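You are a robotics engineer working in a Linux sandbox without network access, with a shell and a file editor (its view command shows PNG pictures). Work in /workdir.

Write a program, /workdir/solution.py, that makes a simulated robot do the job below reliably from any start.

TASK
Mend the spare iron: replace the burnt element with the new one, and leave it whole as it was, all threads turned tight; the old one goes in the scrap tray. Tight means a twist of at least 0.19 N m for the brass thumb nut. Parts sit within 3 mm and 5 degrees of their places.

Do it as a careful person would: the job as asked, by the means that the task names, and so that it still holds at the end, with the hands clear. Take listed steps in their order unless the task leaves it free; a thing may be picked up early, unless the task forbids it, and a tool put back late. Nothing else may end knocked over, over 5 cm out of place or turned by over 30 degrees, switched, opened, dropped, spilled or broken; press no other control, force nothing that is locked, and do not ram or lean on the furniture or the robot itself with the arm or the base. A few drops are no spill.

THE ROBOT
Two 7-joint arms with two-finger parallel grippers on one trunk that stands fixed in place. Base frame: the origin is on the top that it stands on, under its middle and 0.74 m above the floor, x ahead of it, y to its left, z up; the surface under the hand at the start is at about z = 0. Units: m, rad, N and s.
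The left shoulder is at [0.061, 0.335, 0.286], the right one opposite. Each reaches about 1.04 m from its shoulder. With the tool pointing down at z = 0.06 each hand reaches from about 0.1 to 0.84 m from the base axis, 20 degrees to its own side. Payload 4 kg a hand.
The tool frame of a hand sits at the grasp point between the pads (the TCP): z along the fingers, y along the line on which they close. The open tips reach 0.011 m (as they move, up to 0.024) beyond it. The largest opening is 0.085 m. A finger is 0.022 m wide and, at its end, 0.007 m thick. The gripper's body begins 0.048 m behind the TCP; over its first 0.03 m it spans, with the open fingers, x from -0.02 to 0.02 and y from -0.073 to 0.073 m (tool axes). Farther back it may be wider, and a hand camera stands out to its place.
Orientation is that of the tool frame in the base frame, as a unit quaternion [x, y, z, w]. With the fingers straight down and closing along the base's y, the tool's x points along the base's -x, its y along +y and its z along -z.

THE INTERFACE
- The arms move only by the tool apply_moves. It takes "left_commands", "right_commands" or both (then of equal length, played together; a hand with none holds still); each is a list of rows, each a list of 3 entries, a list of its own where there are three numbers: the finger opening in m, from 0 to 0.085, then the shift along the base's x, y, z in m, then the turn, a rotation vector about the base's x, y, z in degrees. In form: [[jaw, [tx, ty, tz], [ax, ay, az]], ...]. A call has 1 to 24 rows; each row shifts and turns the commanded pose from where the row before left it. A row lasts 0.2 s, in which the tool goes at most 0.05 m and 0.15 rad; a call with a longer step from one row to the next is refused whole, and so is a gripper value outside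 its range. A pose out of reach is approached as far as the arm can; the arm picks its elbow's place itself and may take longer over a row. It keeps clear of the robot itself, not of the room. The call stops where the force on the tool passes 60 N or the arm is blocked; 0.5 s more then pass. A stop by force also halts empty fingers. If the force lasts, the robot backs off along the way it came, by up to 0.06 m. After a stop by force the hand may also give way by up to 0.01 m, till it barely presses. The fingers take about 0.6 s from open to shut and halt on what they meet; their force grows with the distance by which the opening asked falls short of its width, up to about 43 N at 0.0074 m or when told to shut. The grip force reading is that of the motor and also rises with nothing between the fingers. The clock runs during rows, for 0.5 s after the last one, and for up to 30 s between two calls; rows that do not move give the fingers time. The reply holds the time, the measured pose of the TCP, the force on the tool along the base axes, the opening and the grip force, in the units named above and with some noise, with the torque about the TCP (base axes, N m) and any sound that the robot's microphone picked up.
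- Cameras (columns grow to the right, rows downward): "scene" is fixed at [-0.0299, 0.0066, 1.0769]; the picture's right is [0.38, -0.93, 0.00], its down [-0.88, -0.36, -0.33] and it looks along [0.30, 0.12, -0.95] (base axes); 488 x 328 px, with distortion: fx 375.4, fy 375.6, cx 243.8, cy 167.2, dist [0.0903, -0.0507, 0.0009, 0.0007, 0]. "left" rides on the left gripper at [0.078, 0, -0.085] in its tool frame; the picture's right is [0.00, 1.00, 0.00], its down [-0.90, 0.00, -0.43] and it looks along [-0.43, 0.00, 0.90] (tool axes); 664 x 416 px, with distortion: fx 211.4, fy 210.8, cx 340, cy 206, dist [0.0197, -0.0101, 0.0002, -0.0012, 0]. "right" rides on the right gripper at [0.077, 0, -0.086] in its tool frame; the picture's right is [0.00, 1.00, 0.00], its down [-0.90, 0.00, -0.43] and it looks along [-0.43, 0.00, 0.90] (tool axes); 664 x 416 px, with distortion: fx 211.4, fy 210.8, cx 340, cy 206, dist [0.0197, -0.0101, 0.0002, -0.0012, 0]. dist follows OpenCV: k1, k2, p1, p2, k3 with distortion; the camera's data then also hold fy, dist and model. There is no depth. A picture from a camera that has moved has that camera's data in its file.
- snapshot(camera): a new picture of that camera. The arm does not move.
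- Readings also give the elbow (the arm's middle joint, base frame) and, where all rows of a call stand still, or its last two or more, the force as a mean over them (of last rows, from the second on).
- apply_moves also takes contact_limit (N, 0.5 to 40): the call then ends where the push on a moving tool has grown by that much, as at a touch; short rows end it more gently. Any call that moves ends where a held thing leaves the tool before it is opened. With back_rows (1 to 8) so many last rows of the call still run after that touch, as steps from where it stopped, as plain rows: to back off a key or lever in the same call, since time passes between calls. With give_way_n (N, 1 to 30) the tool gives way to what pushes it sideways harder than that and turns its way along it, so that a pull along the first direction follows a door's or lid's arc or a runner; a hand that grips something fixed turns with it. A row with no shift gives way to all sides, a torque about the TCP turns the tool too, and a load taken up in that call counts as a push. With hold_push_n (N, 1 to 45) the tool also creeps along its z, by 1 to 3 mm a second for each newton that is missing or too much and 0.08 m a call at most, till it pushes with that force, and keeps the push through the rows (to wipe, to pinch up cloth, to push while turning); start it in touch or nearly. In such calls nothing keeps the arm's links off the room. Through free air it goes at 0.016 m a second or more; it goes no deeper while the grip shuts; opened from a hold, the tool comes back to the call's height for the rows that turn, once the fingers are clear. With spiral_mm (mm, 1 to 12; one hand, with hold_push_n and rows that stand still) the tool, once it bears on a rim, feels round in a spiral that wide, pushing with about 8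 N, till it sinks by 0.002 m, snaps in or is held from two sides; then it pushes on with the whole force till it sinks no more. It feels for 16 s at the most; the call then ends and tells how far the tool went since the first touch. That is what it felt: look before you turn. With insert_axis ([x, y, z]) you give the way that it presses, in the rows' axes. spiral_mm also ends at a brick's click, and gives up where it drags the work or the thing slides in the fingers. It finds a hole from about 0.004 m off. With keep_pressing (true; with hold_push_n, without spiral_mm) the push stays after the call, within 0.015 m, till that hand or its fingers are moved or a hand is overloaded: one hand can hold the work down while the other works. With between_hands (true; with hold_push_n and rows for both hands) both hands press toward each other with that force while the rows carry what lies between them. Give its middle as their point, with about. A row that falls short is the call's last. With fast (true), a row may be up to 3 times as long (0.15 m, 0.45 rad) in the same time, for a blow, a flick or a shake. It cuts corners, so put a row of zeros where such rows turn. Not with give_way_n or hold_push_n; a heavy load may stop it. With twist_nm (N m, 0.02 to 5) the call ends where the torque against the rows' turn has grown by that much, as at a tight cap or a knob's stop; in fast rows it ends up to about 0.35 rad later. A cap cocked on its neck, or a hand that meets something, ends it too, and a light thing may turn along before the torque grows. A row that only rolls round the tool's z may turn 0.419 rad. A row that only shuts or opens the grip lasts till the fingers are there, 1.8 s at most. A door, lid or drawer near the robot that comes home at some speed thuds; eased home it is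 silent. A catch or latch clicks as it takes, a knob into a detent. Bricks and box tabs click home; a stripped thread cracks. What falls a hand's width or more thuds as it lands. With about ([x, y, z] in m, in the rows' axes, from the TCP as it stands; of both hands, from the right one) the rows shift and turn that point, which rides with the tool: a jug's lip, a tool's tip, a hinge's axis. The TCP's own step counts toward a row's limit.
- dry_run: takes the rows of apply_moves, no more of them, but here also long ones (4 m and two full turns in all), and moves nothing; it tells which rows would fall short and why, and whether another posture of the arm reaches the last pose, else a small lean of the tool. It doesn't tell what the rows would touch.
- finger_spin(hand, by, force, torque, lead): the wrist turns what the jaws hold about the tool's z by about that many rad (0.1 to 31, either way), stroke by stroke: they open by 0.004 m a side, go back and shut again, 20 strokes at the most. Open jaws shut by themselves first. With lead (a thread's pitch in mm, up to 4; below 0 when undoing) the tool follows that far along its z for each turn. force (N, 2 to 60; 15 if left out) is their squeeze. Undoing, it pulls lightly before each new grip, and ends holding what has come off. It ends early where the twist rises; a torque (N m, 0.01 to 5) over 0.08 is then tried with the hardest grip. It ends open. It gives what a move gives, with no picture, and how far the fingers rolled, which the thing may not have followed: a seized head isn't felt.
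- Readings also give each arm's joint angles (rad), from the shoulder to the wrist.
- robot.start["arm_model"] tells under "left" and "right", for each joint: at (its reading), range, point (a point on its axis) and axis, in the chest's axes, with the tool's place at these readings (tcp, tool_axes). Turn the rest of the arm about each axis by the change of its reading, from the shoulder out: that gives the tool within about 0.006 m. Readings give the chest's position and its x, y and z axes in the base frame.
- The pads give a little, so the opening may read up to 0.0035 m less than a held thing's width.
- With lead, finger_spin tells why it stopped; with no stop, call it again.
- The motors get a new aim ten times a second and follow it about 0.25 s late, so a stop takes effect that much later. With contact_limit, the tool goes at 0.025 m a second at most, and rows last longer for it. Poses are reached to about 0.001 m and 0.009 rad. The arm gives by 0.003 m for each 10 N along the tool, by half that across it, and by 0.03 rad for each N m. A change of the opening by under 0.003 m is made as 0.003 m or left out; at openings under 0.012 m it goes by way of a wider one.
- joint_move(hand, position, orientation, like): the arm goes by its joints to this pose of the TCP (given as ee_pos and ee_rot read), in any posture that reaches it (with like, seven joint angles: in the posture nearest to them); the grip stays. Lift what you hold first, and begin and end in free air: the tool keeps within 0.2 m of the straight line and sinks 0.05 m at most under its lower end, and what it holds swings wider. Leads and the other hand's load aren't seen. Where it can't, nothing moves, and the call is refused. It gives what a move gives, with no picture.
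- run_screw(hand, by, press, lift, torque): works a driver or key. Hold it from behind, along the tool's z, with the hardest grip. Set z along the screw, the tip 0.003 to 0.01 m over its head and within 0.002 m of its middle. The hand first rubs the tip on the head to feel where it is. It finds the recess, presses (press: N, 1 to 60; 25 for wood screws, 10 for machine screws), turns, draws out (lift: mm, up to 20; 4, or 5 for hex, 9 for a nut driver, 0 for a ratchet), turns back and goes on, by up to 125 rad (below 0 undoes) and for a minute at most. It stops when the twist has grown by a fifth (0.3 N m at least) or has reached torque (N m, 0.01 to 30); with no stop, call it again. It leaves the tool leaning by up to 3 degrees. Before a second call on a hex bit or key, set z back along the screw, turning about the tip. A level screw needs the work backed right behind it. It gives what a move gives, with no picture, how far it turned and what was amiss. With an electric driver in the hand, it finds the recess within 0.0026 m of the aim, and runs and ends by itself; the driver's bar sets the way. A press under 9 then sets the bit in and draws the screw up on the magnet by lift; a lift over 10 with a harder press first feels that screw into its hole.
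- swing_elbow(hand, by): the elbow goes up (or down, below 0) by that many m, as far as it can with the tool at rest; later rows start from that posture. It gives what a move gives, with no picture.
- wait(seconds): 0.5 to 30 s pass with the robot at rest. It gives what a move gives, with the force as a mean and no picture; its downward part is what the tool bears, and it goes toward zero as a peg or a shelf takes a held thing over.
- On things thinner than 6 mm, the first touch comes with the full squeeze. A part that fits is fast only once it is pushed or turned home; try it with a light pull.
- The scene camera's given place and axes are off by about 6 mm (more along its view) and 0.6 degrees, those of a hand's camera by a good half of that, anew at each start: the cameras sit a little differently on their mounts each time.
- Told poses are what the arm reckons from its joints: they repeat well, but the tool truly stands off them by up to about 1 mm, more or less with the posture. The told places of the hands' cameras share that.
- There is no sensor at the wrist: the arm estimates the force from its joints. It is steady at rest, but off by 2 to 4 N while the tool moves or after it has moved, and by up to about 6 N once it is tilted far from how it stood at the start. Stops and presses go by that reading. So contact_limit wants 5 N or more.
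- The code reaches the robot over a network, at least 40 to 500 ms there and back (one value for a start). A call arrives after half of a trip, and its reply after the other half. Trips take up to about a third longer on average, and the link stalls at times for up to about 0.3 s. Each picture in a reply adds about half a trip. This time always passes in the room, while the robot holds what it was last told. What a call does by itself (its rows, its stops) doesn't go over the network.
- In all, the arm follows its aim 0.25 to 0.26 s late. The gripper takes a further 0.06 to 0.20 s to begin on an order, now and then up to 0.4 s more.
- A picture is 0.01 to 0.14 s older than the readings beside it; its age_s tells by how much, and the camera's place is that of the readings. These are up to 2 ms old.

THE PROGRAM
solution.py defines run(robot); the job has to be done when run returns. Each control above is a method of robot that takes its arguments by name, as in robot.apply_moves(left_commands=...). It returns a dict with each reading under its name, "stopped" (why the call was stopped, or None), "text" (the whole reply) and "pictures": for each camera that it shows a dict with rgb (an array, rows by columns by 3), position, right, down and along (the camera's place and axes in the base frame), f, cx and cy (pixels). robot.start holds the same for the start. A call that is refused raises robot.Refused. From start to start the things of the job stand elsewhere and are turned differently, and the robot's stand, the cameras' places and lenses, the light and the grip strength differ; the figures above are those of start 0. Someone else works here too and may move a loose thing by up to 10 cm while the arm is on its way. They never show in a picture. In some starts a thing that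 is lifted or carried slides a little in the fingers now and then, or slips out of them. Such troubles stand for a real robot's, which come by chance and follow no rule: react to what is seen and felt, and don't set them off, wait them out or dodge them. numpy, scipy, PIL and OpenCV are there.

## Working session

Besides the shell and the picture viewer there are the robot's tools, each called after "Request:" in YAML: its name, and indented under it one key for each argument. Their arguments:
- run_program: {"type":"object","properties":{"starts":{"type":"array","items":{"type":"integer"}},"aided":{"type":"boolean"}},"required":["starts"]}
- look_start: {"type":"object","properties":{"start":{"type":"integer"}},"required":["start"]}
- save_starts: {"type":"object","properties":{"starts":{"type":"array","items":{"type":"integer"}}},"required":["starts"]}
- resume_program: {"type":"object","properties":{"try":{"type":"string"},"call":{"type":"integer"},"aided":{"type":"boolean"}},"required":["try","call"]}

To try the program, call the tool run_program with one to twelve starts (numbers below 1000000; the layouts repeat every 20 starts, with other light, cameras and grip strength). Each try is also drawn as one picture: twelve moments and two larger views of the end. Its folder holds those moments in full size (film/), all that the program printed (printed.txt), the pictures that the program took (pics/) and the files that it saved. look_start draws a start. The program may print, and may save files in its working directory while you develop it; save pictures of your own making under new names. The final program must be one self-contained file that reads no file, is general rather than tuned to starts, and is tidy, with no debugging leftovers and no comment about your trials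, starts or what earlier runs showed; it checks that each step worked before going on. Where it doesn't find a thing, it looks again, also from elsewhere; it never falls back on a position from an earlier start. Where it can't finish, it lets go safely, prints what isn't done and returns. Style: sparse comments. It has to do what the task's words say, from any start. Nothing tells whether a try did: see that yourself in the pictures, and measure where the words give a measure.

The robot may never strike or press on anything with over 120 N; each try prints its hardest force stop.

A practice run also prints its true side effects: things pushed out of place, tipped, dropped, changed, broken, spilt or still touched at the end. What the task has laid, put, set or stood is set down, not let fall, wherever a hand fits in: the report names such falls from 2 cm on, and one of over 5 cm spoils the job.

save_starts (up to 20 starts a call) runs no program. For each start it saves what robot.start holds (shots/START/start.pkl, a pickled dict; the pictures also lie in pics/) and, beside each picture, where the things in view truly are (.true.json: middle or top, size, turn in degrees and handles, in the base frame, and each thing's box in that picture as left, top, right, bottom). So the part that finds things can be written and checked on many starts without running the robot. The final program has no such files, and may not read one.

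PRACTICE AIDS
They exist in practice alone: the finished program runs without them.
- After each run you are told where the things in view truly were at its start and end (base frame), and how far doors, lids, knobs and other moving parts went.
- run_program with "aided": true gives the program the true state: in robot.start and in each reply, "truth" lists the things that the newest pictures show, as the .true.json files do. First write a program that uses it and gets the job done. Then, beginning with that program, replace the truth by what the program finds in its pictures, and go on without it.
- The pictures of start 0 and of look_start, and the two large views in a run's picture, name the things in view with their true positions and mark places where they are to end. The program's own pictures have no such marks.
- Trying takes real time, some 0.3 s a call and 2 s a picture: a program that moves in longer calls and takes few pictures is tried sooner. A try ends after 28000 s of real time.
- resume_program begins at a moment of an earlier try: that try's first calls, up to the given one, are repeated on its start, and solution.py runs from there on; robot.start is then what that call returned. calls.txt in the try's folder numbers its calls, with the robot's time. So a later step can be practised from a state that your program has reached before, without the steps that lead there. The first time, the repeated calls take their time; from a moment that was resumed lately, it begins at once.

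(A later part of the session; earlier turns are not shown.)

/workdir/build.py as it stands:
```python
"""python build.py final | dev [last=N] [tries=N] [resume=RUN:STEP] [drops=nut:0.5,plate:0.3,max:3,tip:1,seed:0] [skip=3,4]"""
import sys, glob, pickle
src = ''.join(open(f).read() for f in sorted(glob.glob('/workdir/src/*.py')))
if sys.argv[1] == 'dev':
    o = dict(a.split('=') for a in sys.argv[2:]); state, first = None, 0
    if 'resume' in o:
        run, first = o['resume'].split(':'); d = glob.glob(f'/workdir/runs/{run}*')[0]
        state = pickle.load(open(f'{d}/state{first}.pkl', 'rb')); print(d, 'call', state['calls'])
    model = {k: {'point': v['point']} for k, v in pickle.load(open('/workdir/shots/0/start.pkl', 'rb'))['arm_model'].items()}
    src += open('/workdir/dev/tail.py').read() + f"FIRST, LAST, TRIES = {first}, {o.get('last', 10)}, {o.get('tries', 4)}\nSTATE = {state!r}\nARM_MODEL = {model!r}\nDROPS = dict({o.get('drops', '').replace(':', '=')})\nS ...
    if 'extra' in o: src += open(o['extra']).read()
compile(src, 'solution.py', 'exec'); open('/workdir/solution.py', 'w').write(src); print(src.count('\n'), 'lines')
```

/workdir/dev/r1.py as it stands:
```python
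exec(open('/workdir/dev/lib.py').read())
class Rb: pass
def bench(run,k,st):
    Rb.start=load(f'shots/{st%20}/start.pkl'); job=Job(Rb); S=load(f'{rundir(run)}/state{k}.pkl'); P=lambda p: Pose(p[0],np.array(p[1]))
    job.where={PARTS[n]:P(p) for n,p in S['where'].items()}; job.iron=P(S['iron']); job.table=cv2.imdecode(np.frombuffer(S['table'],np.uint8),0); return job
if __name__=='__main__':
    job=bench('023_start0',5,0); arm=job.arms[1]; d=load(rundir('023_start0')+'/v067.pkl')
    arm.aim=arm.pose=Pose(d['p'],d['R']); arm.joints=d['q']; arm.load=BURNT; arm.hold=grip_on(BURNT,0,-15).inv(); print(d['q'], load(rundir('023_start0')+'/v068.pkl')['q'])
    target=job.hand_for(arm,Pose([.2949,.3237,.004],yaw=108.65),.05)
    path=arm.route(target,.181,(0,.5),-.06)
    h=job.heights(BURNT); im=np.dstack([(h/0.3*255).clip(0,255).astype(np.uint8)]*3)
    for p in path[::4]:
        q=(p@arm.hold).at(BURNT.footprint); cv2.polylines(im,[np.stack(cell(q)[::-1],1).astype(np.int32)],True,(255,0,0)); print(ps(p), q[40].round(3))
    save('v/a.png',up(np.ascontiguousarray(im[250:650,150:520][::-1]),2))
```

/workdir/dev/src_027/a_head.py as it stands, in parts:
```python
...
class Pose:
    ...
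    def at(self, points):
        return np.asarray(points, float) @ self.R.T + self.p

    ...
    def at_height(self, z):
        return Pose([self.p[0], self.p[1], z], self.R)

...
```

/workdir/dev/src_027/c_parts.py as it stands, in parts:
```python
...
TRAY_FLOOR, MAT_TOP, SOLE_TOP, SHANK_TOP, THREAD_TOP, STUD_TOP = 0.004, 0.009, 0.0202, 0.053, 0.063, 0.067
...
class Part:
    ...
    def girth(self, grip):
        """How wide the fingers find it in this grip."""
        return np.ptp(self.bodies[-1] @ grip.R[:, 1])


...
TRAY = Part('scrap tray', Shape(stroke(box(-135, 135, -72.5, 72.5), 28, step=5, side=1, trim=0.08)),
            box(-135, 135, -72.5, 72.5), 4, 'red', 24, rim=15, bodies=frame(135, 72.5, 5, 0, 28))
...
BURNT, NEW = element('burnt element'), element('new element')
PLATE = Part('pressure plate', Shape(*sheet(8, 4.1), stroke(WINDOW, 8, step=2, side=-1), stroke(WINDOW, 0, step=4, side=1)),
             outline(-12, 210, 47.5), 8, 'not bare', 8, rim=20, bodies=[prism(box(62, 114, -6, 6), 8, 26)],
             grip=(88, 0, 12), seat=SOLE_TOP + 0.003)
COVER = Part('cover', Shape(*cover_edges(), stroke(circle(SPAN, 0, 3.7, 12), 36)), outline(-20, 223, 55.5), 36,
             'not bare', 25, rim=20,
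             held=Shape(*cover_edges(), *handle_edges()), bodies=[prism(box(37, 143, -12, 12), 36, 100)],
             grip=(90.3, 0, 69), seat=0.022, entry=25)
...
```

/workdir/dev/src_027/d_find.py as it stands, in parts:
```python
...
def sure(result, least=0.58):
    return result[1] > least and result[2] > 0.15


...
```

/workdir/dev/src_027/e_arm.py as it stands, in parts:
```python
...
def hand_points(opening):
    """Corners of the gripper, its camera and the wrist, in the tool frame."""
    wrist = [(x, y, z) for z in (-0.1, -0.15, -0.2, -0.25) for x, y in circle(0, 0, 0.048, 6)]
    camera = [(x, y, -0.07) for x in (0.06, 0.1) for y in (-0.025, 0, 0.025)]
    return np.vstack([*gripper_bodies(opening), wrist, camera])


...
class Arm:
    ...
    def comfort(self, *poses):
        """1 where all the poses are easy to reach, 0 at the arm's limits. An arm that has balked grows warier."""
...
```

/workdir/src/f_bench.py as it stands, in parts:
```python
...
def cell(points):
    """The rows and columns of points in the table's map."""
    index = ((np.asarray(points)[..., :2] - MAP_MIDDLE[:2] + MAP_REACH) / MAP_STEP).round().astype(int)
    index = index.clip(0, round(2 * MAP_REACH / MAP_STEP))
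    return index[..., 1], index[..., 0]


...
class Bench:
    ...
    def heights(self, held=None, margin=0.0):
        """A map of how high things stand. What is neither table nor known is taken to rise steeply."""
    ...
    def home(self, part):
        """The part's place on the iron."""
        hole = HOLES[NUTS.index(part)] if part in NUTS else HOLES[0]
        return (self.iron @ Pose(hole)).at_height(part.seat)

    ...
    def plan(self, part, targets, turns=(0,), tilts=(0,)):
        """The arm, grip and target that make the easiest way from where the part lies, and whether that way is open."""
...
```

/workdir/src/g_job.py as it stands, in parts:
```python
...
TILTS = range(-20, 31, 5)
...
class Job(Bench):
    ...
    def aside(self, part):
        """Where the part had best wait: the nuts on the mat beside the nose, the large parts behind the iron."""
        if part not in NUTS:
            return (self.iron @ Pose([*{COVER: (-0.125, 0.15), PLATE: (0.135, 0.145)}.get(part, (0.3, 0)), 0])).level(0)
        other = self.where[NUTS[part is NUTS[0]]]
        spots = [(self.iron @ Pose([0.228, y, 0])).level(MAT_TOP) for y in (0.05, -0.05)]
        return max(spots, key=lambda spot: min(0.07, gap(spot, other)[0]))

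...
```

```bash
cd /workdir && n=$(grep -n "TROUBLE the left arm" runs/027_start28/log.txt | cut -d: -f1); sed -n "$((n-14)),$((n+22))p" runs/027_start28/log.txt | sed 's/  */ /g' | cut -c1-300; echo; n=$(grep -n "TROUBLE the heel nut is not" runs/027_start26/log.txt | cut -d: -f1); sed -n "$((n-22)),$((n+30))p" runs/027_start26/log.txt | grep -v "route\|look " | sed 's/  */ /g' | cut -c1-200
```

```text
 288 505.5 TROUBLE the new element slipped
 288 505.5 free_hands 
 288 505.5 give_up_load right
 290 507.8 search new element
 290 507.8 look_round [ 0.2859 -0.4333 0. ] 0.2000
 293 512.8 look 70 right (344.5 -460.1 200.3 y40.24 t179.84) w 0.0853 F [ 0.9 0. -0.8]
 295 517.0 look 71 right (344.5 -459.8 199.6 y155.76 t179.84) w 0.0853 F [-0.2 -0.7 1.9]
 297 521.3 look 72 right (344.4 -460.1 199.8 y-89.68 t179.74) w 0.0853 F [-0.8 -0.6 -1. ]
 297 521.3 settle [v70 v71 v72] new element (220.6 -357.5 -0.2 y-49.11 t0.43) d [ 0. -0. 0.] [ 0. 0. -0.] met 0.91 vis 0.77
 297 521.3 make_out new element [v70 v71 v72] -> True
 297 521.3 plan new element [(231.5 -27.8 20.2 y-90.17 t0.00)] [0 180] range(-20, 31, 5) -> [left (33.9 0.0 30.5 y-0.00 t170.00) (231.5 -27.8 20.2 y-90.17 t0.00)]
 297 521.3 take left new element (33.9 0.0 30.5 y-0.00 t170.00)
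 299 530.8 route left 0.180 268 of 300 rows 52 cost 0.126
 302 543.3 !! apply_moves {} left hand out of reach, approached as far as the arm can: row 4 (row 4: the arm would meet the other arm; short by 0.014 m and 0.017 rad)
 302 543.3 TROUBLE the left arm was stopped: it fell short
 302 543.3 free_hands 
 305 553.3 !! joint_move {'hand': 'left'} 
 306 554.0 find_iron 
 309 559.5 look 73 left (231.2 -129.1 200.1 y-180.00 t179.49) w 0.0853 F [ 2.2 0.9 -1.7]
 309 559.5 settle [v73] sole (231.7 -28.9 20.2 y-89.96 t0.00) d [1. 0.2 0. ] [-0. -0. 0.21] met 0.97 vis 0.60
 309 559.5 settle [v73] mat (232.2 -131.6 0.4 y89.84 t0.00) d [ 0.1 -0.2 0.4] [ 0. -0. -0.24] met 1.00 vis 0.67
 309 559.5 plan new element [(231.7 -28.9 20.2 y-89.96 t0.00)] [0 180] range(-20, 31, 5) -> [right (41.6 -0.0 31.0 y180.00 t165.00) (231.7 -28.9 20.2 y-89.96 t0.00)]
 309 559.5 take right new element (41.6 -0.0 31.0 y180.00 t165.00)
 309 559.5 route left 0.180 226 of 300 rows 26 cost 0.069
 314 572.3 go (256.3 -398.7 79.3 y130.89 t165.00) err (0.3 -0.1 -0.5 a0.1) F [ 2. -0. 1.]
 315 572.3 look 74 right (256.6 -398.8 78.8 y130.89 t164.94) w 0.0460 F [ 1.8 -0.4 1.2]
 315 572.3 settle [v74] new element (219.6 -357.3 -0.6 y-49.15 t0.05) d [-0.8 -0.7 -0.7] [ 0.01 -0.05 -0.04] met 0.90 vis 0.73
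 316 575.5 feel right (246.8 -388.8 30.4 y130.85 t165.00) -> 0.0000
 317 575.5 look 75 right (247.0 -389.4 30.2 y130.89 t165.04) w 0.0460 F [ 2. -1.6 -0.9]
 317 575.5 settle [v75] new element (219.7 -357.2 -0.4 y-49.14 t0.05) d [-0.1 0.2 0.2] [ 0.01 -0.04 0.01] met 0.83 vis 0.62
 318 576.8 lift right
 319 578.1 feel right (246.8 -388.9 45.4 y130.85 t165.01) 20 -> 0.0000
 321 579.5 look 76 right (247.1 -389.5 71.9 y130.89 t165.04) w 0.0239 F [ 0.1 -0.2 -3.2]
 321 579.5 settle [v76] new element (219.9 -358.6 40.9 y-48.79 t0.12) d [ 0.4 -0.4 0. ] [0. 0.07 0.32] met 0.84 vis 0.49
 321 579.5 sight_iron right
 321 579.5 route right 0.116 0 of 1 rows 11 cost 0.000
 323 583.5 go (231.9 -70.0 116.1 y89.72 t165.07) err (0.5 0.4 -0.2 a0.2) F [ 2. -1. -1.]

 136 295.4 go (385.6 -20.9 125.1 y132.84 t180.00) err (-0.1 0.3 -0.6 a0.3) F [ 2. -2. 1.]
 139 301.9 go (385.6 -20.9 85.0 y-112.16 t180.00) err (0.5 -0.1 -0.3 a0.1) F [ 2. -1. 1.]
 140 301.9 settle [v33 v34 v35] heel nut (391.1 -17.4 13.5 y-143.10 t90.00) d [ 0. -0. -0.] [ 0. -0. -0.] met 0.85 vis 0.49
 140 301.9 inspect heel nut [v33 v34 v35] [ 0.3856 -0.0209 0.005 ] -> True
 140 301.9 spot_nut heel nut [v30 v31 v32] -> True
 140 301.9 plan_nut heel nut left -> [left (-20.3 5.4 7.0 y-105.00 t90.00)]
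 140 301.9 take left heel nut (-20.3 5.4 7.0 y-105.00 t90.00)
 143 312.3 go (396.5 -36.3 82.1 y126.90 t165.00) err (0.1 0.2 -0.6 a0.2) F [ 0. -1. 2.]
 144 312.3 settle [v36] heel nut (391.7 -17.5 12.5 y-143.10 t90.00) d [ 0.9 0.4 -0.4] [-0. 0. -0.] met 0.83 vis 0.21
 145 316.2 feel left (389.3 -26.0 32.8 y126.90 t165.00) -> 0.0000
 146 316.2 settle [v37] heel nut (390.6 -16.2 13.1 y-143.10 t90.00) d [-0.6 -1.7 0.1] [ 0. -0. 0.] met 0.92 vis 0.22
 147 317.6 feel left (388.2 -24.7 33.4 y126.90 t165.00) -> 0.0000
 148 317.6 settle [v38] heel nut (390.2 -15.8 12.5 y-143.10 t90.00) d [ 0.6 -0.5 0.1] [0. 0. 0.] met 0.97 vis 0.22
 149 319.2 lift left
 150 320.8 feel left (388.3 -24.7 48.3 y126.88 t165.00) 20 -> 0.0000
 152 322.4 settle [v39] heel nut (391.7 -16.9 54.3 y-143.20 t89.93) d [-0.3 1.2 -0.7] [ 0.02 -0.01 0. ] met 0.95 vis 0.13
 152 322.4 TROUBLE the heel nut is not where the fingers should hold it
 152 322.4 free_hands 
 153 323.8 put_aside left
 153 323.8 free_spot left (420.0 -154.4 12.3 y-90.00 t90.00) (-20.1 5.4 21.0 y165.00 t120.00) -> (400.0 -89.4 12.3 y-90.00 t90.00)
 153 323.8 set_down left (400.0 -89.4 12.3 y-90.00 t90.00)
 155 328.1 go (400.0 -96.4 73.3 y180.00 t180.00) err (0.3 -0.0 -0.1 a0.2) F [ 2. -0. 0.]
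 156 328.1 settle [v40] heel nut (399.8 -88.3 48.9 y-90.10 t89.97) d [ 3. -1.3 -1.1] [-0.01 -0.02 -0. ] met 0.99 vis 0.13
 156 328.1 give_up_load left
 156 328.1 free_spot left (400.3 -89.4 12.3 y-90.11 t90.00) -> (400.3 -89.4 12.3 y-90.11 t90.00)
 157 329.6 go (400.3 -96.4 93.3 y179.89 t179.89) err (0.2 0.7 0.1 a0.1) F [ 2. -1. -1.]
 158 333.6 feel left (400.3 -96.4 33.3 y179.89 t179.89) -> 0.0000
 158 333.6 release left
 162 339.1 search heel nut
 162 339.1 look_round [ 0.4003 -0.0895 0. ] 0.2000
 170 357.1 look_round [ 0.4021 -0.0974 0.005 ] 0.0800
 173 368.1 go (402.1 -97.4 85.0 y13.66 t180.00) err (-0.5 -0.6 0.7 a0.1) F [ 1. -2. 0.]
 176 374.7 go (402.1 -97.4 85.0 y128.66 t180.00) err (-0.0 0.5 0.0 a0.4) F [-0. -2. 1.]
 179 381.4 go (402.1 -97.4 85.0 y-116.34 t180.00) err (0.3 0.7 -0.2 a0.1) F [ 1. -1. 1.]
 180 381.4 settle [v44 v45 v46] heel nut (401.7 -88.7 13.4 y-90.82 t90.00) d [ 0. -0. -0.] [ 0. -0. 0.] met 0.74 vis 0.52
 180 381.4 inspect heel nut [v44 v45 v46] [ 0.4021 -0.0974 0.005 ] -> True
 180 381.4 spot_nut heel nut [v41 v42 v43] -> True
 180 381.4 plan_nut heel nut left -> [left (-15.0 0.0 21.1 y180.00 t120.00)]
 180 381.4 take left heel nut (-15.0 0.0 21.1 y180.00 t120.00)
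```

```bash
cd /workdir && cat > dev/f5.py <<'EOF'
"""clash/direct check of all logged plan situations"""
exec(open('/workdir/dev/r1.py').read().split("if __name__")[0])
for d in sorted(glob.glob('runs/02[567]*')):
    run=d[5:]; st=int(d.split('start')[1]); out=[]
    for k,part in ((3,COVER),(4,PLATE),(5,BURNT),(6,NEW),(7,PLATE),(8,COVER)):
        if not os.path.exists(f'{d}/state{k}.pkl'): continue
        job=bench(run,k,st)
        tg=[job.aside(part)] if k<5 else [job.home(part)] if k>5 else [job.where[TRAY].at_height(TRAY_FLOOR) @ Pose([0, 0, 0], yaw=yaw) @ Pose(-BURNT.middle) for yaw in (0, 180)]
        arm,grip,t,direct=job.plan(part,tg,*(((0,180),TILTS) if part in (BURNT,NEW) else ()))
        pts=(job.where[part]@grip).at(hand_points(part.girth(grip)+.022)); m=np.min(pts[:,2]+.005-job.heights(part,.008)[cell(pts)])
        out.append('%s%s t%.0f m%.0f c%.1f%s'%(part.name[:1],arm.side[0],180-grip.tilt,m*1e3,arm.comfort(job.where[part]@grip,t@grip),'' if direct else ' INDIRECT'))
    print(run,' | '.join(out))
EOF
python dev/f5.py; timeout 400 python dev/f4.py 8
```

```text
025_start1 cl t0 m67 c1.0 | pl t0 m18 c1.0 | br t10 m12 c0.7 | nr t0 m12 c1.0 | pl t0 m17 c1.0 | cl t0 m77 c1.0
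025_start12 cl t0 m67 c1.0 | pl t0 m18 c1.0 | br t10 m12 c0.7 | nr t0 m12 c1.0 | pl t0 m17 c1.0 | cl t0 m77 c1.0
025_start13 cr t0 m67 c1.0 | pr t0 m18 c1.0 | br t0 m12 c0.9 | nl t5 m12 c0.6 | pr t0 m17 c1.0 | cr t0 m76 c1.0
025_start14 cl t0 m67 c1.0 | pl t0 m18 c1.0 | br t0 m12 c0.8 | nl t0 m12 c1.0 | pl t0 m18 c1.0 | cl t0 m76 c1.0
025_start16 cl t0 m67 c1.0 | pl t0 m18 c1.0 | bl t0 m12 c0.8 | nl t0 m12 c0.8 | pl t0 m18 c1.0 | cl t0 m77 c1.0
025_start17 cr t0 m67 c1.0 | pr t0 m18 c1.0 | br t0 m12 c0.9 | nr t5 m12 c0.8 | pr t0 m18 c1.0 | cr t0 m77 c1.0
025_start18 cl t0 m67 c1.0 | pl t0 m18 c1.0 | bl t5 m12 c0.5 | nl t0 m12 c0.9 | pl t0 m17 c1.0 | cl t0 m76 c1.0
025_start3 cl t0 m67 c1.0 | pl t0 m18 c1.0 | bl t5 m12 c0.6 | nl t0 m12 c0.9 | pl t0 m18 c1.0 | cl t0 m76 c1.0
025_start4 cl t0 m67 c1.0 | pl t0 m18 c1.0 | br t15 m12 c0.8 | nl t0 m13 c0.9 | pl t0 m18 c1.0 | cl t0 m77 c1.0
025_start5 cl t0 m67 c1.0 | pl t0 m18 c1.0 | br t0 m12 c0.6 | nr t0 m12 c0.5 | pl t0 m18 c1.0 | cl t0 m76 c1.0
025_start6 cr t0 m67 c1.0 | pr t0 m18 c1.0 | bl t0 m12 c0.9 | nr t5 m13 c0.7 | pr t0 m17 c1.0 | cr t0 m76 c1.0
025_start8 cr t0 m67 c0.9 | pr t0 m18 c0.7 | br t0 m12 c0.9 | nr t10 m12 c0.1
026_start0 
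026_start10 cr t0 m67 c1.0 | pr t0 m18 c1.0 | br t0 m12 c0.9 | nl t0 m12 c0.8 | pr t0 m19 c1.0 | cr t0 m77 c1.0
026_start11 cr t0 m67 c1.0 | pl t0 m18 c1.0 | bl t0 m12 c0.3 | nl t5 m12 c0.7 | pl t0 m18 c1.0 | cr t0 m77 c1.0
026_start13 cr t0 m67 c1.0 | pr t0 m18 c1.0 | br t0 m12 c0.9 | nl t5 m12 c0.6 | pr t0 m17 c1.0 | cr t0 m76 c1.0
026_start15 cr t0 m67 c1.0
026_start19 cr t0 m67 c1.0 | pr t0 m18 c1.0 | br t0 m12 c0.9
026_start2 cr t0 m67 c0.9 | pr t0 m18 c0.6 | br t0 m12 c1.0 | nr t10 m13 c0.6 | pr t0 m18 c0.6 | cr t0 m77 c0.9
026_start3 
026_start5 cl t0 m67 c1.0 | pl t0 m18 c1.0 | br t0 m12 c0.6 | nr t0 m12 c0.5 | pl t0 m18 c1.0 | cl t0 m77 c1.0
026_start7 cr t0 m67 c1.0 | pr t0 m18 c1.0 | br t0 m12 c0.6 | nl t0 m13 c1.0 | pr t0 m18 c1.0 | cr t0 m77 c1.0
026_start8 cr t0 m67 c0.9 | pr t0 m18 c0.7 | br t0 m12 c0.9
026_start9 cr t0 m67 c1.0 | pr t0 m18 c1.0 | br t0 m12 c1.0 | nl t5 m12 c0.8 | pr t0 m18 c1.0 | cr t0 m77 c1.0
027_start20 cl t0 m67 c1.0 | pl t0 m18 c1.0 | br t10 m12 c0.6 | nl t0 m12 c0.9 | pl t0 m17 c1.0 | cl t0 m76 c1.0
027_start21 cr t0 m67 c1.0 | pr t0 m18 c1.0 | br t0 m12 c1.0 | nr t10 m12 c0.6 | pr t0 m19 c1.0 | cr t0 m76 c1.0
027_start23 cl t0 m67 c1.0 | pl t0 m18 c1.0 | bl t5 m12 c0.6
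027_start24 cl t0 m67 c1.0 | pl t0 m18 c1.0 | br t15 m12 c0.8 | nl t0 m12 c0.9 | pl t0 m17 c1.0 | cl t0 m77 c1.0
027_start26 cr t0 m67 c1.0 | pr t0 m18 c1.0 | bl t0 m12 c0.9 | nr t5 m13 c0.7 | pr t0 m17 c1.0 | cr t0 m76 c1.0
027_start28 cr t0 m67 c0.9 | pr t0 m18 c0.7 | br t0 m12 c0.9 | nr t15 m12 c0.2 | pr t0 m18 c0.7 | cr t0 m77 c0.9
027_start32 cl t0 m67 c1.0 | pl t0 m18 c1.0 | br t10 m12 c0.7 | nr t0 m12 c1.0 | pl t0 m18 c1.0 | cl t0 m77 c1.0
027_start34 cl t0 m67 c1.0 | pl t0 m18 c1.0 | br t0 m12 c0.8 | nl t0 m12 c1.0 | pl t0 m18 c1.0 | cl t0 m76 c1.0
027_start36 cl t0 m67 c1.0 | pl t0 m18 c1.0 | bl t0 m12 c0.8 | nl t0 m12 c0.8 | pl t0 m18 c1.0 | cl t0 m76 c1.0
027_start37 cr t0 m67 c1.0 | pr t0 m18 c1.0 | br t0 m12 c0.9 | nr t5 m13 c0.8 | pr t0 m18 c1.0 | cr t0 m76 c1.0
027_start38 cl t0 m67 c1.0 | pl t0 m18 c1.0 | bl t5 m12 c0.5 | nl t0 m12 c0.9 | pl t0 m18 c1.0 | cl t0 m77 c1.0
027_start39 cr t0 m67 c1.0 | pr t0 m18 c1.0 | br t0 m12 c0.9 | nr t15 m12 c0.7 | pr t0 m19 c1.0 | cr t0 m77 c1.0
[0, 1, 2, 3, 4, 5, 6, 7, 8, 9, 10, 11, 12, 13, 14, 15, 16, 17, 18]
2 1 (210.2 -422.9 0.0 y-148.61 t0.00) | right y-90 t20 c0.51 | (228.9 -328.0 0.0 y-90.04 t0.00) | left y180 t10 c0.79 | end c1.00 0.3s
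2 3 (216.7 -431.5 0.0 y-131.45 t0.00) | right y-90 t20 c0.84 | (228.9 -328.0 0.0 y-90.04 t0.00) | left y180 t10 c0.79 | end c1.00 0.2s
8 7 (172.2 -425.4 0.0 y-49.15 t0.00) | right y180 t15 c0.45 | end c0.18 0.0s
{1: 150, 2: 2}
```

```bash
cd /workdir && python - <<'EOF'
import sys; sys.path.insert(0,'dev'); from ed import *
sub('d', "result[1] > least and result[2] > 0.15", "result[1] > least and result[2] > 0.11")
EOF
cp -r src dev/src_028 && python build.py final
```

```text
1686 lines
```

Request:
run_program:
  starts: [100,101,102,103,104,105,106,107,108,109,110,111]

```text
start 100: the program ran to its end; ended at 1012 s after 535 calls; force stops 0; side effects: none; picture: runs/028_start100/film.png
truly, at the start (base frame, m): new element middle [0.344, -0.241, 0.012], turned -8.0 degrees; iron cover middle [0.28, 0.072, 0.072], turned -90.0 degrees; brass thumb nut middle [0.28, 0.173, 0.064], turned -90.0 degrees; brass thumb nut middle [0.28, -0.008, 0.064], turned -90.0 degrees; scrap tray top [0.261, 0.417, 0.004], turned -71.0 degrees; iron leaflet middle [0.615, 0.121, 0.133], turned -92.0 degrees; scrap tray middle [0.261, 0.417, 0.014], turned -71.0 degrees; rubber service mat middle [0.28, 0.07, 0.005], turned -90.0 degrees; soleplate middle [0.28, 0.072, 0.038], turned -90.0 degrees
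truly, at the end (base frame, m): iron cover middle [0.28, 0.071, 0.072], turned -90.0 degrees; brass thumb nut middle [0.279, 0.172, 0.064], turned 109.0 degrees; brass thumb nut middle [0.28, -0.009, 0.064], turned 97.0 degrees; burnt element middle [0.26, 0.418, 0.016], turned 109.0 degrees; scrap tray top [0.261, 0.417, 0.004], turned -71.0 degrees; rubber service mat middle [0.28, 0.07, 0.005], turned -90.0 degrees; soleplate middle [0.28, 0.071, 0.038], turned -90.0 degrees; scrap tray middle [0.261, 0.417, 0.014], turned -71.0 degrees; iron leaflet middle [0.615, 0.121, 0.133], turned -92.0 degrees
Trying to put the burnt element in the scrap tray: the burnt element slipped.
The iron is mended.

start 101: the program ran to its end; ended at 912 s after 548 calls; force stops 0; side effects: none; picture: runs/028_start101/film.png
truly, at the start (base frame, m): new element middle [0.312, -0.454, 0.012], turned -21.0 degrees; iron cover middle [0.28, -0.128, 0.072], turned -90.0 degrees; brass thumb nut middle [0.28, -0.027, 0.064], turned -90.0 degrees; brass thumb nut middle [0.28, -0.208, 0.064], turned -90.0 degrees; scrap tray top [0.295, 0.229, 0.004], turned -107.0 degrees; iron leaflet middle [0.63, -0.148, 0.133], turned -91.0 degrees; soleplate middle [0.28, -0.128, 0.038], turned -90.0 degrees; rubber service mat middle [0.28, -0.13, 0.005], turned -90.0 degrees; scrap tray middle [0.295, 0.229, 0.014], turned -107.0 degrees
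truly, at the end (base frame, m): iron cover middle [0.282, -0.127, 0.072], turned -90.0 degrees; brass thumb nut middle [0.282, -0.026, 0.064], turned -147.0 degrees; brass thumb nut middle [0.281, -0.207, 0.064], turned -142.0 degrees; burnt element middle [0.295, 0.229, 0.016], turned 73.0 degrees; rubber service mat middle [0.281, -0.13, 0.005], turned -90.0 degrees; soleplate middle [0.281, -0.127, 0.038], turned -90.0 degrees; striped t-shirt middle [0.218, -0.861, 0.032], its own corners (two of the hem, then the upper outer ends) [[0.139, -0.865, 0.001], [0.211, -0.857, 0.001], [0.268, -0.959, 0.001], [0.164, -0.784, 0.001]], the middle of its top edge [0.302, -0.883, 0.005], 20% lying open; iron leaflet middle [0.63, -0.148, 0.133], turned -91.0 degrees
The iron is mended.

start 102: the program ran to its end; ended at 1106 s after 643 calls; force stops 0; side effects: none; picture: runs/028_start102/film.png
truly, at the start (base frame, m): new element middle [0.224, -0.479, 0.012], turned -149.0 degrees; iron cover middle [0.23, -0.128, 0.072], turned -90.0 degrees; brass thumb nut middle [0.23, -0.027, 0.064], turned -90.0 degrees; brass thumb nut middle [0.23, -0.208, 0.064], turned -90.0 degrees; scrap tray top [0.266, 0.213, 0.004], turned -104.0 degrees; iron leaflet middle [0.574, -0.162, 0.133], turned -90.0 degrees; soleplate middle [0.23, -0.128, 0.038], turned -90.0 degrees; rubber service mat middle [0.23, -0.13, 0.005], turned -90.0 degrees; scrap tray middle [0.266, 0.213, 0.014], turned -104.0 degrees
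truly, at the end (base frame, m): iron cover middle [0.228, -0.128, 0.072], turned -90.0 degrees; brass thumb nut middle [0.228, -0.027, 0.064], turned -128.0 degrees; brass thumb nut middle [0.228, -0.208, 0.064], turned -101.0 degrees; burnt element middle [0.266, 0.213, 0.016], turned -105.0 degrees; scrap tray top [0.266, 0.213, 0.004], turned -104.0 degrees; rubber service mat middle [0.229, -0.13, 0.005], turned -90.0 degrees; soleplate middle [0.228, -0.129, 0.038], turned -90.0 degrees; striped t-shirt middle [0.168, -0.861, 0.032], its own corners (two of the hem, then the upper outer ends) [[0.089, -0.865, 0.001], [0.161, -0.857, 0.001], [0.217, -0.959, 0.001], [0.113, -0.784, 0.001]], the middle of its top edge [0.252, -0.883, 0.005], 20% lying open; iron leaflet middle [0.574, -0.162, 0.133], turned -90.0 degrees
Trying to fit the new element: the new element does not go onto the studs.
The iron is mended.

start 103: the program ran to its end; ended at 1952 s after 919 calls; force stops 0; side effects: mend nut1 on the floor; picture: runs/028_start103/film.png
truly, at the start (base frame, m): new element middle [0.276, -0.294, 0.012], turned -106.0 degrees; iron cover middle [0.28, 0.072, 0.072], turned -90.0 degrees; brass thumb nut middle [0.28, 0.173, 0.064], turned -90.0 degrees; brass thumb nut middle [0.28, -0.008, 0.064], turned -90.0 degrees; scrap tray top [0.286, 0.432, 0.004], turned -73.0 degrees; soleplate middle [0.28, 0.072, 0.038], turned -90.0 degrees; rubber service mat middle [0.28, 0.07, 0.005], turned -90.0 degrees; iron leaflet middle [0.618, 0.107, 0.133], turned -91.0 degrees; scrap tray middle [0.286, 0.432, 0.014], turned -73.0 degrees
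truly, at the end (base frame, m): iron cover middle [0.282, 0.101, 0.072], turned -90.0 degrees; brass thumb nut middle [0.284, 0.202, 0.064], turned -180.0 degrees; burnt element middle [0.285, 0.432, 0.016], turned -73.0 degrees; scrap tray top [0.286, 0.432, 0.004], turned -73.0 degrees; soleplate middle [0.283, 0.1, 0.038], turned -90.0 degrees; scrap tray middle [0.286, 0.432, 0.014], turned -73.0 degrees; rubber service mat middle [0.28, 0.07, 0.005], turned -90.0 degrees
Trying to take the nose nut off: the nose nut slipped.
Trying to screw the nose nut on tight: something is in the way of the nose nut.
Trying to screw the nose nut on tight: the nose nut slipped.
Trying to screw the nose nut on tight: the right arm was stopped: it fell short.
Trying to screw the nose nut on tight: the right arm was stopped: it fell short.
Trying to screw the nose nut on tight: the right arm was stopped: it fell short.
Trying to screw the nose nut on tight: the right arm was stopped: it fell short.
Trying to screw the nose nut on tight: the right arm was stopped: it fell short.
Not done: screw the nose nut on tight

start 104: the program ran to its end; ended at 877 s after 498 calls; force stops 0; side effects: none; picture: runs/028_start104/film.png
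truly, at the start (base frame, m): new element middle [0.352, -0.299, 0.012], turned -27.0 degrees; iron cover middle [0.28, 0.072, 0.072], turned -90.0 degrees; brass thumb nut middle [0.28, 0.173, 0.064], turned -90.0 degrees; brass thumb nut middle [0.28, -0.008, 0.064], turned -90.0 degrees; scrap tray top [0.252, 0.43, 0.004], turned -76.0 degrees; soleplate middle [0.28, 0.072, 0.038], turned -90.0 degrees; rubber service mat middle [0.28, 0.07, 0.005], turned -90.0 degrees; iron leaflet middle [0.622, 0.043, 0.133], turned -90.0 degrees; scrap tray middle [0.252, 0.43, 0.014], turned -76.0 degrees
truly, at the end (base frame, m): iron cover middle [0.28, 0.07, 0.072], turned -91.0 degrees; brass thumb nut middle [0.281, 0.172, 0.064], turned 112.0 degrees; brass thumb nut middle [0.278, -0.009, 0.064], turned 116.0 degrees; burnt element middle [0.252, 0.431, 0.016], turned 104.0 degrees; scrap tray top [0.252, 0.43, 0.004], turned -76.0 degrees; rubber service mat middle [0.28, 0.07, 0.005], turned -90.0 degrees; soleplate middle [0.279, 0.07, 0.038], turned -91.0 degrees; scrap tray middle [0.252, 0.43, 0.014], turned -76.0 degrees; iron leaflet middle [0.622, 0.043, 0.133], turned -90.0 degrees
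The iron is mended.

start 105: the program ran to its end; ended at 534 s after 344 calls; force stops 0; side effects: none; picture: runs/028_start105/film.png
truly, at the start (base frame, m): new element middle [0.298, -0.265, 0.012], turned 122.0 degrees; iron cover middle [0.28, 0.022, 0.072], turned -90.0 degrees; brass thumb nut middle [0.28, 0.123, 0.064], turned -90.0 degrees; brass thumb nut middle [0.28, -0.058, 0.064], turned -90.0 degrees; scrap tray top [0.294, 0.345, 0.004], turned -89.0 degrees; iron leaflet middle [0.626, 0.058, 0.133], turned -89.0 degrees; rubber service mat middle [0.28, 0.02, 0.005], turned -90.0 degrees; soleplate middle [0.28, 0.022, 0.038], turned -90.0 degrees; scrap tray middle [0.294, 0.345, 0.014], turned -89.0 degrees
truly, at the end (base frame, m): new element middle [0.276, 0.026, 0.033], turned -90.0 degrees; pressure plate middle [0.275, 0.026, 0.036], turned -90.0 degrees; iron cover middle [0.42, 0.069, 0.05], turned -95.0 degrees; brass thumb nut middle [0.328, -0.105, 0.016], turned 74.0 degrees; brass thumb nut middle [0.228, -0.105, 0.016], turned 15.0 degrees; burnt element middle [0.294, 0.347, 0.016], turned 92.0 degrees; scrap tray top [0.294, 0.345, 0.004], turned -89.0 degrees; soleplate middle [0.275, 0.023, 0.038], turned -90.0 degrees; rubber service mat middle [0.279, 0.021, 0.005], turned -90.0 degrees; iron leaflet middle [0.626, 0.058, 0.133], turned -89.0 degrees; scrap tray middle [0.294, 0.345, 0.014], turned -89.0 degrees
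Trying to fit the cover: the cover is out of reach.
Trying to fit the cover: the cover is out of reach.
Trying to fit the cover: the cover is out of reach.
Trying to fit the cover: the cover is out of reach.
Trying to fit the cover: the cover is out of reach.
Trying to fit the cover: the cover is out of reach.
Trying to fit the cover: the cover is out of reach.
Not done: fit the cover; screw the heel nut on tight; screw the nose nut on tight

start 106: the program ran to its end; ended at 846 s after 511 calls; force stops 0; side effects: none; picture: runs/028_start106/film.png
truly, at the start (base frame, m): new element middle [0.268, -0.319, 0.012], turned 139.0 degrees; iron cover middle [0.28, -0.028, 0.072], turned -90.0 degrees; brass thumb nut middle [0.28, 0.073, 0.064], turned -90.0 degrees; brass thumb nut middle [0.28, -0.108, 0.064], turned -90.0 degrees; scrap tray top [0.333, 0.321, 0.004], turned -76.0 degrees; iron leaflet middle [0.626, -0.069, 0.133], turned -90.0 degrees; scrap tray middle [0.333, 0.321, 0.014], turned -76.0 degrees; soleplate middle [0.28, -0.028, 0.038], turned -90.0 degrees; rubber service mat middle [0.28, -0.03, 0.005], turned -90.0 degrees
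truly, at the end (base frame, m): iron cover middle [0.277, -0.029, 0.072], turned -90.0 degrees; brass thumb nut middle [0.278, 0.073, 0.064], turned -119.0 degrees; brass thumb nut middle [0.277, -0.108, 0.064], turned -164.0 degrees; burnt element middle [0.332, 0.321, 0.016], turned 104.0 degrees; scrap tray top [0.333, 0.321, 0.004], turned -76.0 degrees; rubber service mat middle [0.28, -0.03, 0.005], turned -90.0 degrees; soleplate middle [0.277, -0.029, 0.038], turned -90.0 degrees; iron leaflet middle [0.626, -0.069, 0.133], turned -90.0 degrees; scrap tray middle [0.333, 0.321, 0.014], turned -76.0 degrees
The iron is mended.

start 107: the program ran to its end; ended at 1073 s after 532 calls; force stops 0; side effects: none; picture: runs/028_start107/film.png
truly, at the start (base frame, m): new element middle [0.306, -0.262, 0.012], turned -12.0 degrees; iron cover middle [0.23, 0.022, 0.072], turned -90.0 degrees; brass thumb nut middle [0.23, 0.123, 0.064], turned -90.0 degrees; brass thumb nut middle [0.23, -0.058, 0.064], turned -90.0 degrees; scrap tray top [0.252, 0.375, 0.004], turned -107.0 degrees; iron leaflet middle [0.568, -0.008, 0.133], turned -91.0 degrees; rubber service mat middle [0.23, 0.02, 0.005], turned -90.0 degrees; soleplate middle [0.23, 0.022, 0.038], turned -90.0 degrees; scrap tray middle [0.252, 0.375, 0.014], turned -107.0 degrees
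truly, at the end (base frame, m): iron cover middle [0.226, 0.021, 0.072], turned -91.0 degrees; brass thumb nut middle [0.229, 0.123, 0.064], turned 111.0 degrees; brass thumb nut middle [0.225, -0.058, 0.064], turned -170.0 degrees; burnt element middle [0.252, 0.373, 0.016], turned 73.0 degrees; scrap tray top [0.252, 0.375, 0.004], turned -107.0 degrees; rubber service mat middle [0.229, 0.02, 0.005], turned -90.0 degrees; soleplate middle [0.227, 0.022, 0.038], turned -91.0 degrees; iron leaflet middle [0.568, -0.008, 0.133], turned -91.0 degrees; scrap tray middle [0.252, 0.375, 0.014], turned -107.0 degrees
The iron is mended.

start 108: the program ran to its end; ended at 1013 s after 589 calls; force stops 0; side effects: none; picture: runs/028_start108/film.png
truly, at the start (base frame, m): new element middle [0.273, -0.459, 0.012], turned -43.0 degrees; iron cover middle [0.23, -0.128, 0.072], turned -90.0 degrees; brass thumb nut middle [0.23, -0.027, 0.064], turned -90.0 degrees; brass thumb nut middle [0.23, -0.208, 0.064], turned -90.0 degrees; scrap tray top [0.233, 0.227, 0.004], turned -85.0 degrees; iron leaflet middle [0.574, -0.13, 0.133], turned -90.0 degrees; soleplate middle [0.23, -0.128, 0.038], turned -90.0 degrees; rubber service mat middle [0.23, -0.13, 0.005], turned -90.0 degrees; scrap tray middle [0.233, 0.227, 0.014], turned -85.0 degrees
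truly, at the end (base frame, m): iron cover middle [0.23, -0.136, 0.072], turned -90.0 degrees; brass thumb nut middle [0.231, -0.035, 0.064], turned -140.0 degrees; brass thumb nut middle [0.229, -0.216, 0.064], turned 167.0 degrees; burnt element middle [0.233, 0.227, 0.016], turned -85.0 degrees; scrap tray top [0.233, 0.227, 0.004], turned -85.0 degrees; soleplate middle [0.23, -0.136, 0.038], turned -91.0 degrees; rubber service mat middle [0.23, -0.13, 0.005], turned -90.0 degrees; striped t-shirt middle [0.168, -0.861, 0.032], its own corners (two of the hem, then the upper outer ends) [[0.089, -0.865, 0.001], [0.161, -0.857, 0.001], [0.218, -0.959, 0.001], [0.114, -0.784, 0.001]], the middle of its top edge [0.252, -0.883, 0.005], 20% lying open; iron leaflet middle [0.574, -0.13, 0.133], turned -90.0 degrees
Trying to fit the new element: the right arm falls short of [ 0.229 -0.076  0.103].
The iron is mended.

start 109: the program ran to its end; ended at 956 s after 497 calls; force stops 0; side effects: none; picture: runs/028_start109/film.png
truly, at the start (base frame, m): new element middle [0.318, -0.365, 0.012], turned -45.0 degrees; iron cover middle [0.28, -0.078, 0.072], turned -90.0 degrees; brass thumb nut middle [0.28, 0.023, 0.064], turned -90.0 degrees; brass thumb nut middle [0.28, -0.158, 0.064], turned -90.0 degrees; scrap tray top [0.311, 0.262, 0.004], turned -82.0 degrees; iron leaflet middle [0.615, -0.101, 0.133], turned -87.0 degrees; soleplate middle [0.28, -0.078, 0.038], turned -90.0 degrees; scrap tray middle [0.311, 0.262, 0.014], turned -82.0 degrees; rubber service mat middle [0.28, -0.08, 0.005], turned -90.0 degrees
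truly, at the end (base frame, m): iron cover middle [0.277, -0.077, 0.072], turned -90.0 degrees; brass thumb nut middle [0.278, 0.025, 0.064], turned -145.0 degrees; brass thumb nut middle [0.277, -0.156, 0.064], turned -152.0 degrees; burnt element middle [0.311, 0.262, 0.016], turned 98.0 degrees; scrap tray top [0.311, 0.262, 0.004], turned -82.0 degrees; rubber service mat middle [0.279, -0.079, 0.005], turned -90.0 degrees; soleplate middle [0.278, -0.077, 0.038], turned -90.0 degrees; striped t-shirt middle [0.218, -0.811, 0.032], its own corners (two of the hem, then the upper outer ends) [[0.139, -0.815, 0.001], [0.211, -0.807, 0.001], [0.268, -0.909, 0.001], [0.164, -0.734, 0.001]], the middle of its top edge [0.302, -0.833, 0.005], 20% lying open; iron leaflet middle [0.615, -0.101, 0.133], turned -87.0 degrees
The iron is mended.

start 110: the program ran to its end; ended at 939 s after 594 calls; force stops 0; side effects: none; picture: runs/028_start110/film.png
truly, at the start (base frame, m): new element middle [0.255, -0.323, 0.012], turned -143.0 degrees; iron cover middle [0.28, -0.028, 0.072], turned -90.0 degrees; brass thumb nut middle [0.28, 0.073, 0.064], turned -90.0 degrees; brass thumb nut middle [0.28, -0.108, 0.064], turned -90.0 degrees; scrap tray top [0.269, 0.326, 0.004], turned -96.0 degrees; iron leaflet middle [0.626, -0.024, 0.133], turned -89.0 degrees; soleplate middle [0.28, -0.028, 0.038], turned -90.0 degrees; scrap tray middle [0.269, 0.326, 0.014], turned -96.0 degrees; rubber service mat middle [0.28, -0.03, 0.005], turned -90.0 degrees
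truly, at the end (base frame, m): new element middle [0.28, -0.025, 0.033], turned -90.0 degrees; pressure plate middle [0.279, -0.025, 0.036], turned -90.0 degrees; iron cover middle [0.279, -0.029, 0.072], turned -90.0 degrees; brass thumb nut middle [0.279, 0.073, 0.064], turned -118.0 degrees; brass thumb nut middle [0.279, -0.108, 0.064], turned -163.0 degrees; burnt element middle [0.269, 0.335, 0.016], turned 84.0 degrees; scrap tray top [0.269, 0.326, 0.004], turned -96.0 degrees; rubber service mat middle [0.28, -0.03, 0.005], turned -90.0 degrees; soleplate middle [0.279, -0.028, 0.038], turned -90.0 degrees; iron leaflet middle [0.626, -0.024, 0.133], turned -89.0 degrees; scrap tray middle [0.269, 0.326, 0.014], turned -96.0 degrees
The iron is mended.

start 111: the program ran to its end; ended at 885 s after 511 calls; force stops 0; side effects: none; picture: runs/028_start111/film.png
truly, at the start (base frame, m): new element middle [0.26, -0.255, 0.012], turned -108.0 degrees; iron cover middle [0.23, 0.072, 0.072], turned -90.0 degrees; brass thumb nut middle [0.23, 0.173, 0.064], turned -90.0 degrees; brass thumb nut middle [0.23, -0.008, 0.064], turned -90.0 degrees; scrap tray top [0.277, 0.432, 0.004], turned -74.0 degrees; iron leaflet middle [0.573, 0.081, 0.133], turned -92.0 degrees; soleplate middle [0.23, 0.072, 0.038], turned -90.0 degrees; rubber service mat middle [0.23, 0.07, 0.005], turned -90.0 degrees; scrap tray middle [0.277, 0.432, 0.014], turned -74.0 degrees
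truly, at the end (base frame, m): iron cover middle [0.23, 0.07, 0.072], turned -91.0 degrees; brass thumb nut middle [0.231, 0.172, 0.064], turned 115.0 degrees; brass thumb nut middle [0.23, -0.009, 0.064], turned -177.0 degrees; burnt element middle [0.276, 0.432, 0.016], turned -74.0 degrees; scrap tray top [0.277, 0.432, 0.004], turned -74.0 degrees; rubber service mat middle [0.23, 0.07, 0.005], turned -90.0 degrees; soleplate middle [0.23, 0.071, 0.038], turned -91.0 degrees; scrap tray middle [0.277, 0.432, 0.014], turned -74.0 degrees; iron leaflet middle [0.573, 0.081, 0.133], turned -92.0 degrees
The iron is mended.
```

View /workdir/runs/028_start103/film.png

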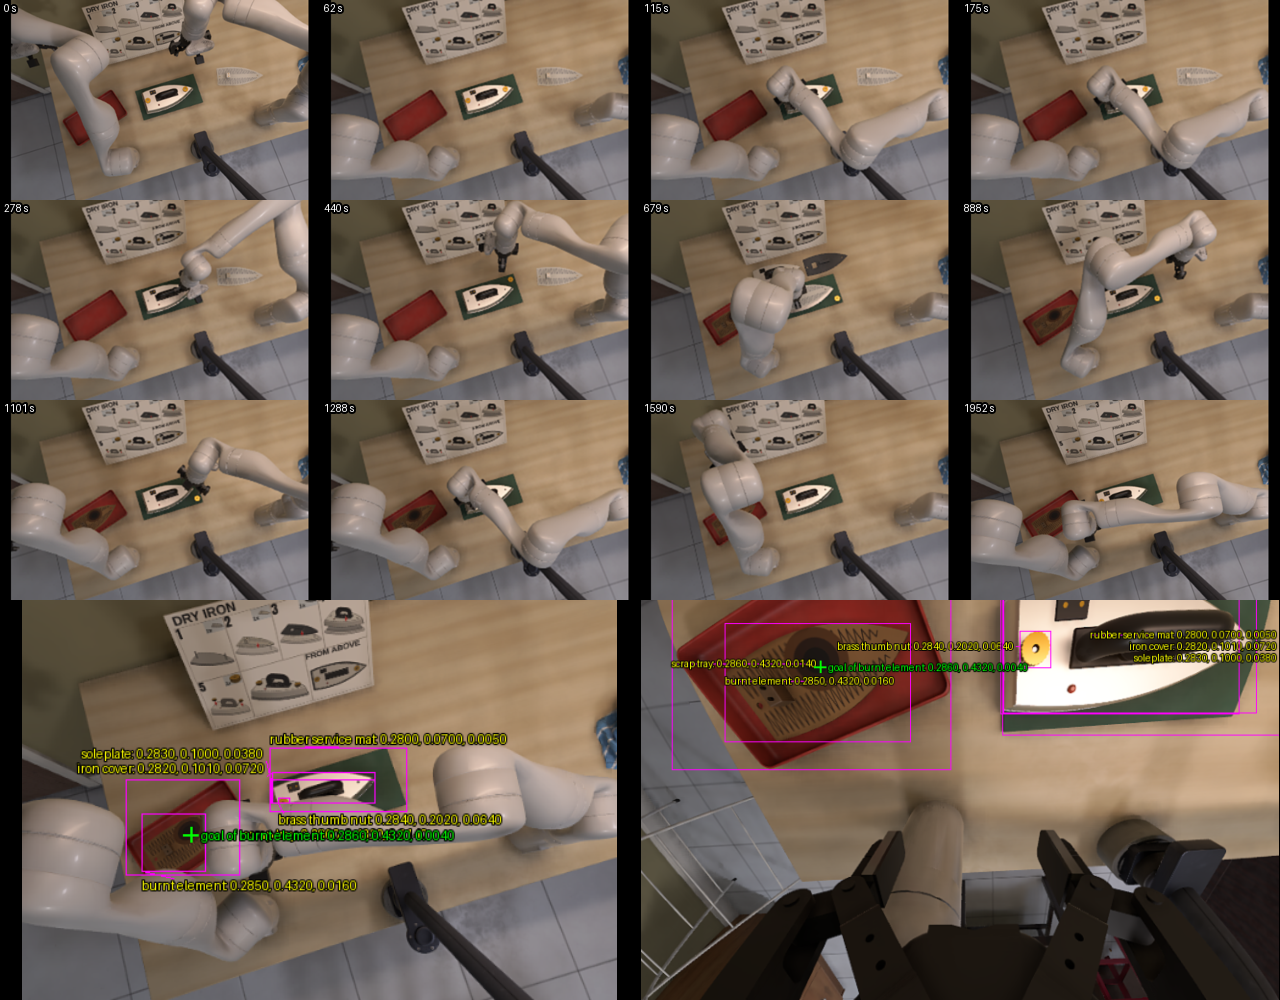

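```bash
cd /workdir && ls runs/028_start103 runs/028_start103/film; ls runs/028_start103/pics | wc -l; ls runs/028_start103/pics | head; head -c 1500 runs/028_start103/calls.txt; cat runs/028_start105/pics/*.json | head -c 1200
```

```text
runs/028_start103:
calls.txt
film
film.png
pics
printed.txt
solution.py

runs/028_start103/film:
00_0s.png
01_62s.png
02_115s.png
03_175s.png
04_278s.png
05_440s.png
06_679s.png
07_888s.png
08_1101s.png
09_1288s.png
10_1590s.png
11_1952s.png
484
000_left.json
000_left.png
000_right.json
000_right.png
000_scene.json
000_scene.png
003_left.json
003_left.png
006_right.json
006_right.png
1 7.9 s joint_move
2 8.0 s snapshot
3 15.5 s joint_move
4 15.7 s snapshot
5 19.6 s apply_moves
6 24.1 s apply_moves
7 24.2 s snapshot
8 28.7 s apply_moves
9 28.9 s snapshot
10 32.5 s apply_moves
11 32.7 s snapshot
12 39.2 s apply_moves
13 44.5 s apply_moves
14 44.7 s snapshot
15 48.5 s apply_moves
16 48.7 s snapshot
17 53.0 s apply_moves
18 53.2 s snapshot
19 61.9 s apply_moves
20 64.3 s apply_moves
21 70.5 s apply_moves
22 71.4 s apply_moves
23 73.0 s apply_moves
24 73.2 s snapshot
25 75.2 s apply_moves
26 75.4 s snapshot
27 76.3 s apply_moves
28 78.2 s apply_moves
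29 79.6 s apply_moves
30 79.7 s snapshot
31 80.9 s apply_moves
32 85.5 s apply_moves
33 87.0 s apply_moves
34 91.5 s apply_moves
35 91.7 s snapshot
36 92.7 s apply_moves
37 93.8 s apply_moves
38 98.1 s apply_moves
39 99.2 s apply_moves
40 103.7 s apply_moves
41 103.8 s snapshot
42 105.2 s apply_moves
43 109.5 s apply_moves
44 110.6 s apply_moves
45 115.2 s apply_moves
46 115.4 s snapshot
47 116.6 s apply_moves
48 120.9 s apply_moves
49 122.5 s apply_moves
50 126.9 s apply_moves
51 127.1 s snapshot
52 128.0 s apply_moves
53 129.1 s apply_moves
54 133.4 s apply_moves
55 134.5 s apply_moves
56 138.8 s apply_moves
57 138.9 s snapshot
58 140.1 s apply_moves
59 144.4 s apply_moves
60 146.0 s apply_moves
61 150.3 s apply_moves
62 150.5 s snapshot
63 151.8 s apply_moves
64 156.2 s apply_moves
65 157.7 s apply_moves
66 162.2 s apply_moves
67 162.4 s snapshot
68 163.3 s apply_moves
69 164.4 s apply_moves
70 168.9 s apply_mo{"position": [0.4138, 0.2339, 0.3621], "right": [-0.0003, 1.0, -0.001], "down": [0.9027, 0.0007, 0.4302], "along": [0.4302, -0.0007, -0.9027], "f": 211.4, "cx": 340.0, "cy": 206.0, "fy": 210.8, "dist": [0.0197, -0.0101, 0.0002, -0.0012, 0], "model": "radial", "age_s": 0.063}{"position": [0.3561, -0.1559, 0.3503], "right": [-0.0011, 1.0, 0.0006], "down": [0.9038, 0.0007, 0.4279], "along": [0.4279, 0.001, -0.9038], "f": 211.4, "cx": 340.0, "cy": 206.0, "fy": 210.8, "dist": [0.0197, -0.0101, 0.0002, -0.0012, 0], "model": "radial", "age_s": 0.08}{"position": [0.0865, -0.0257, 1.0813], "right": [0.2711, -0.9626, 0.0], "down": [-0.936, -0.2636, -0.2332], "along": [0.2244, 0.0632, -0.9724], "f": 437.5, "cx": 243.8, "cy": 167.2, "fy": 437.8, "dist": [0.0903, -0.0507, 0.0009, 0.0007, 0], "model": "radial", "age_s": 0.077}{"position": [0.4563, 0.3506, 0.3358], "right": [0.0009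, -1.0, -0.0037], "down": [-0.9016, -0.0024, 0.4326], "along": [-0.4326, 0.0029, -0.9016], "f": 211.4, "cx": 340.0, "cy": 206.0, "fy": 210.8, "dist": [0.0197, -0.0101, 0.0002, -0.0012, 0], "model": "radial", "age_s": 0.067}{"position": [0.4569, -0.35, 0.3364], "right": [0.0013, -1.0, 0.0026], "down": [-0.9034, -0.0001, 
```

```bash
cd /workdir && python build.py dev tries=7
```

```text
1821 lines
```

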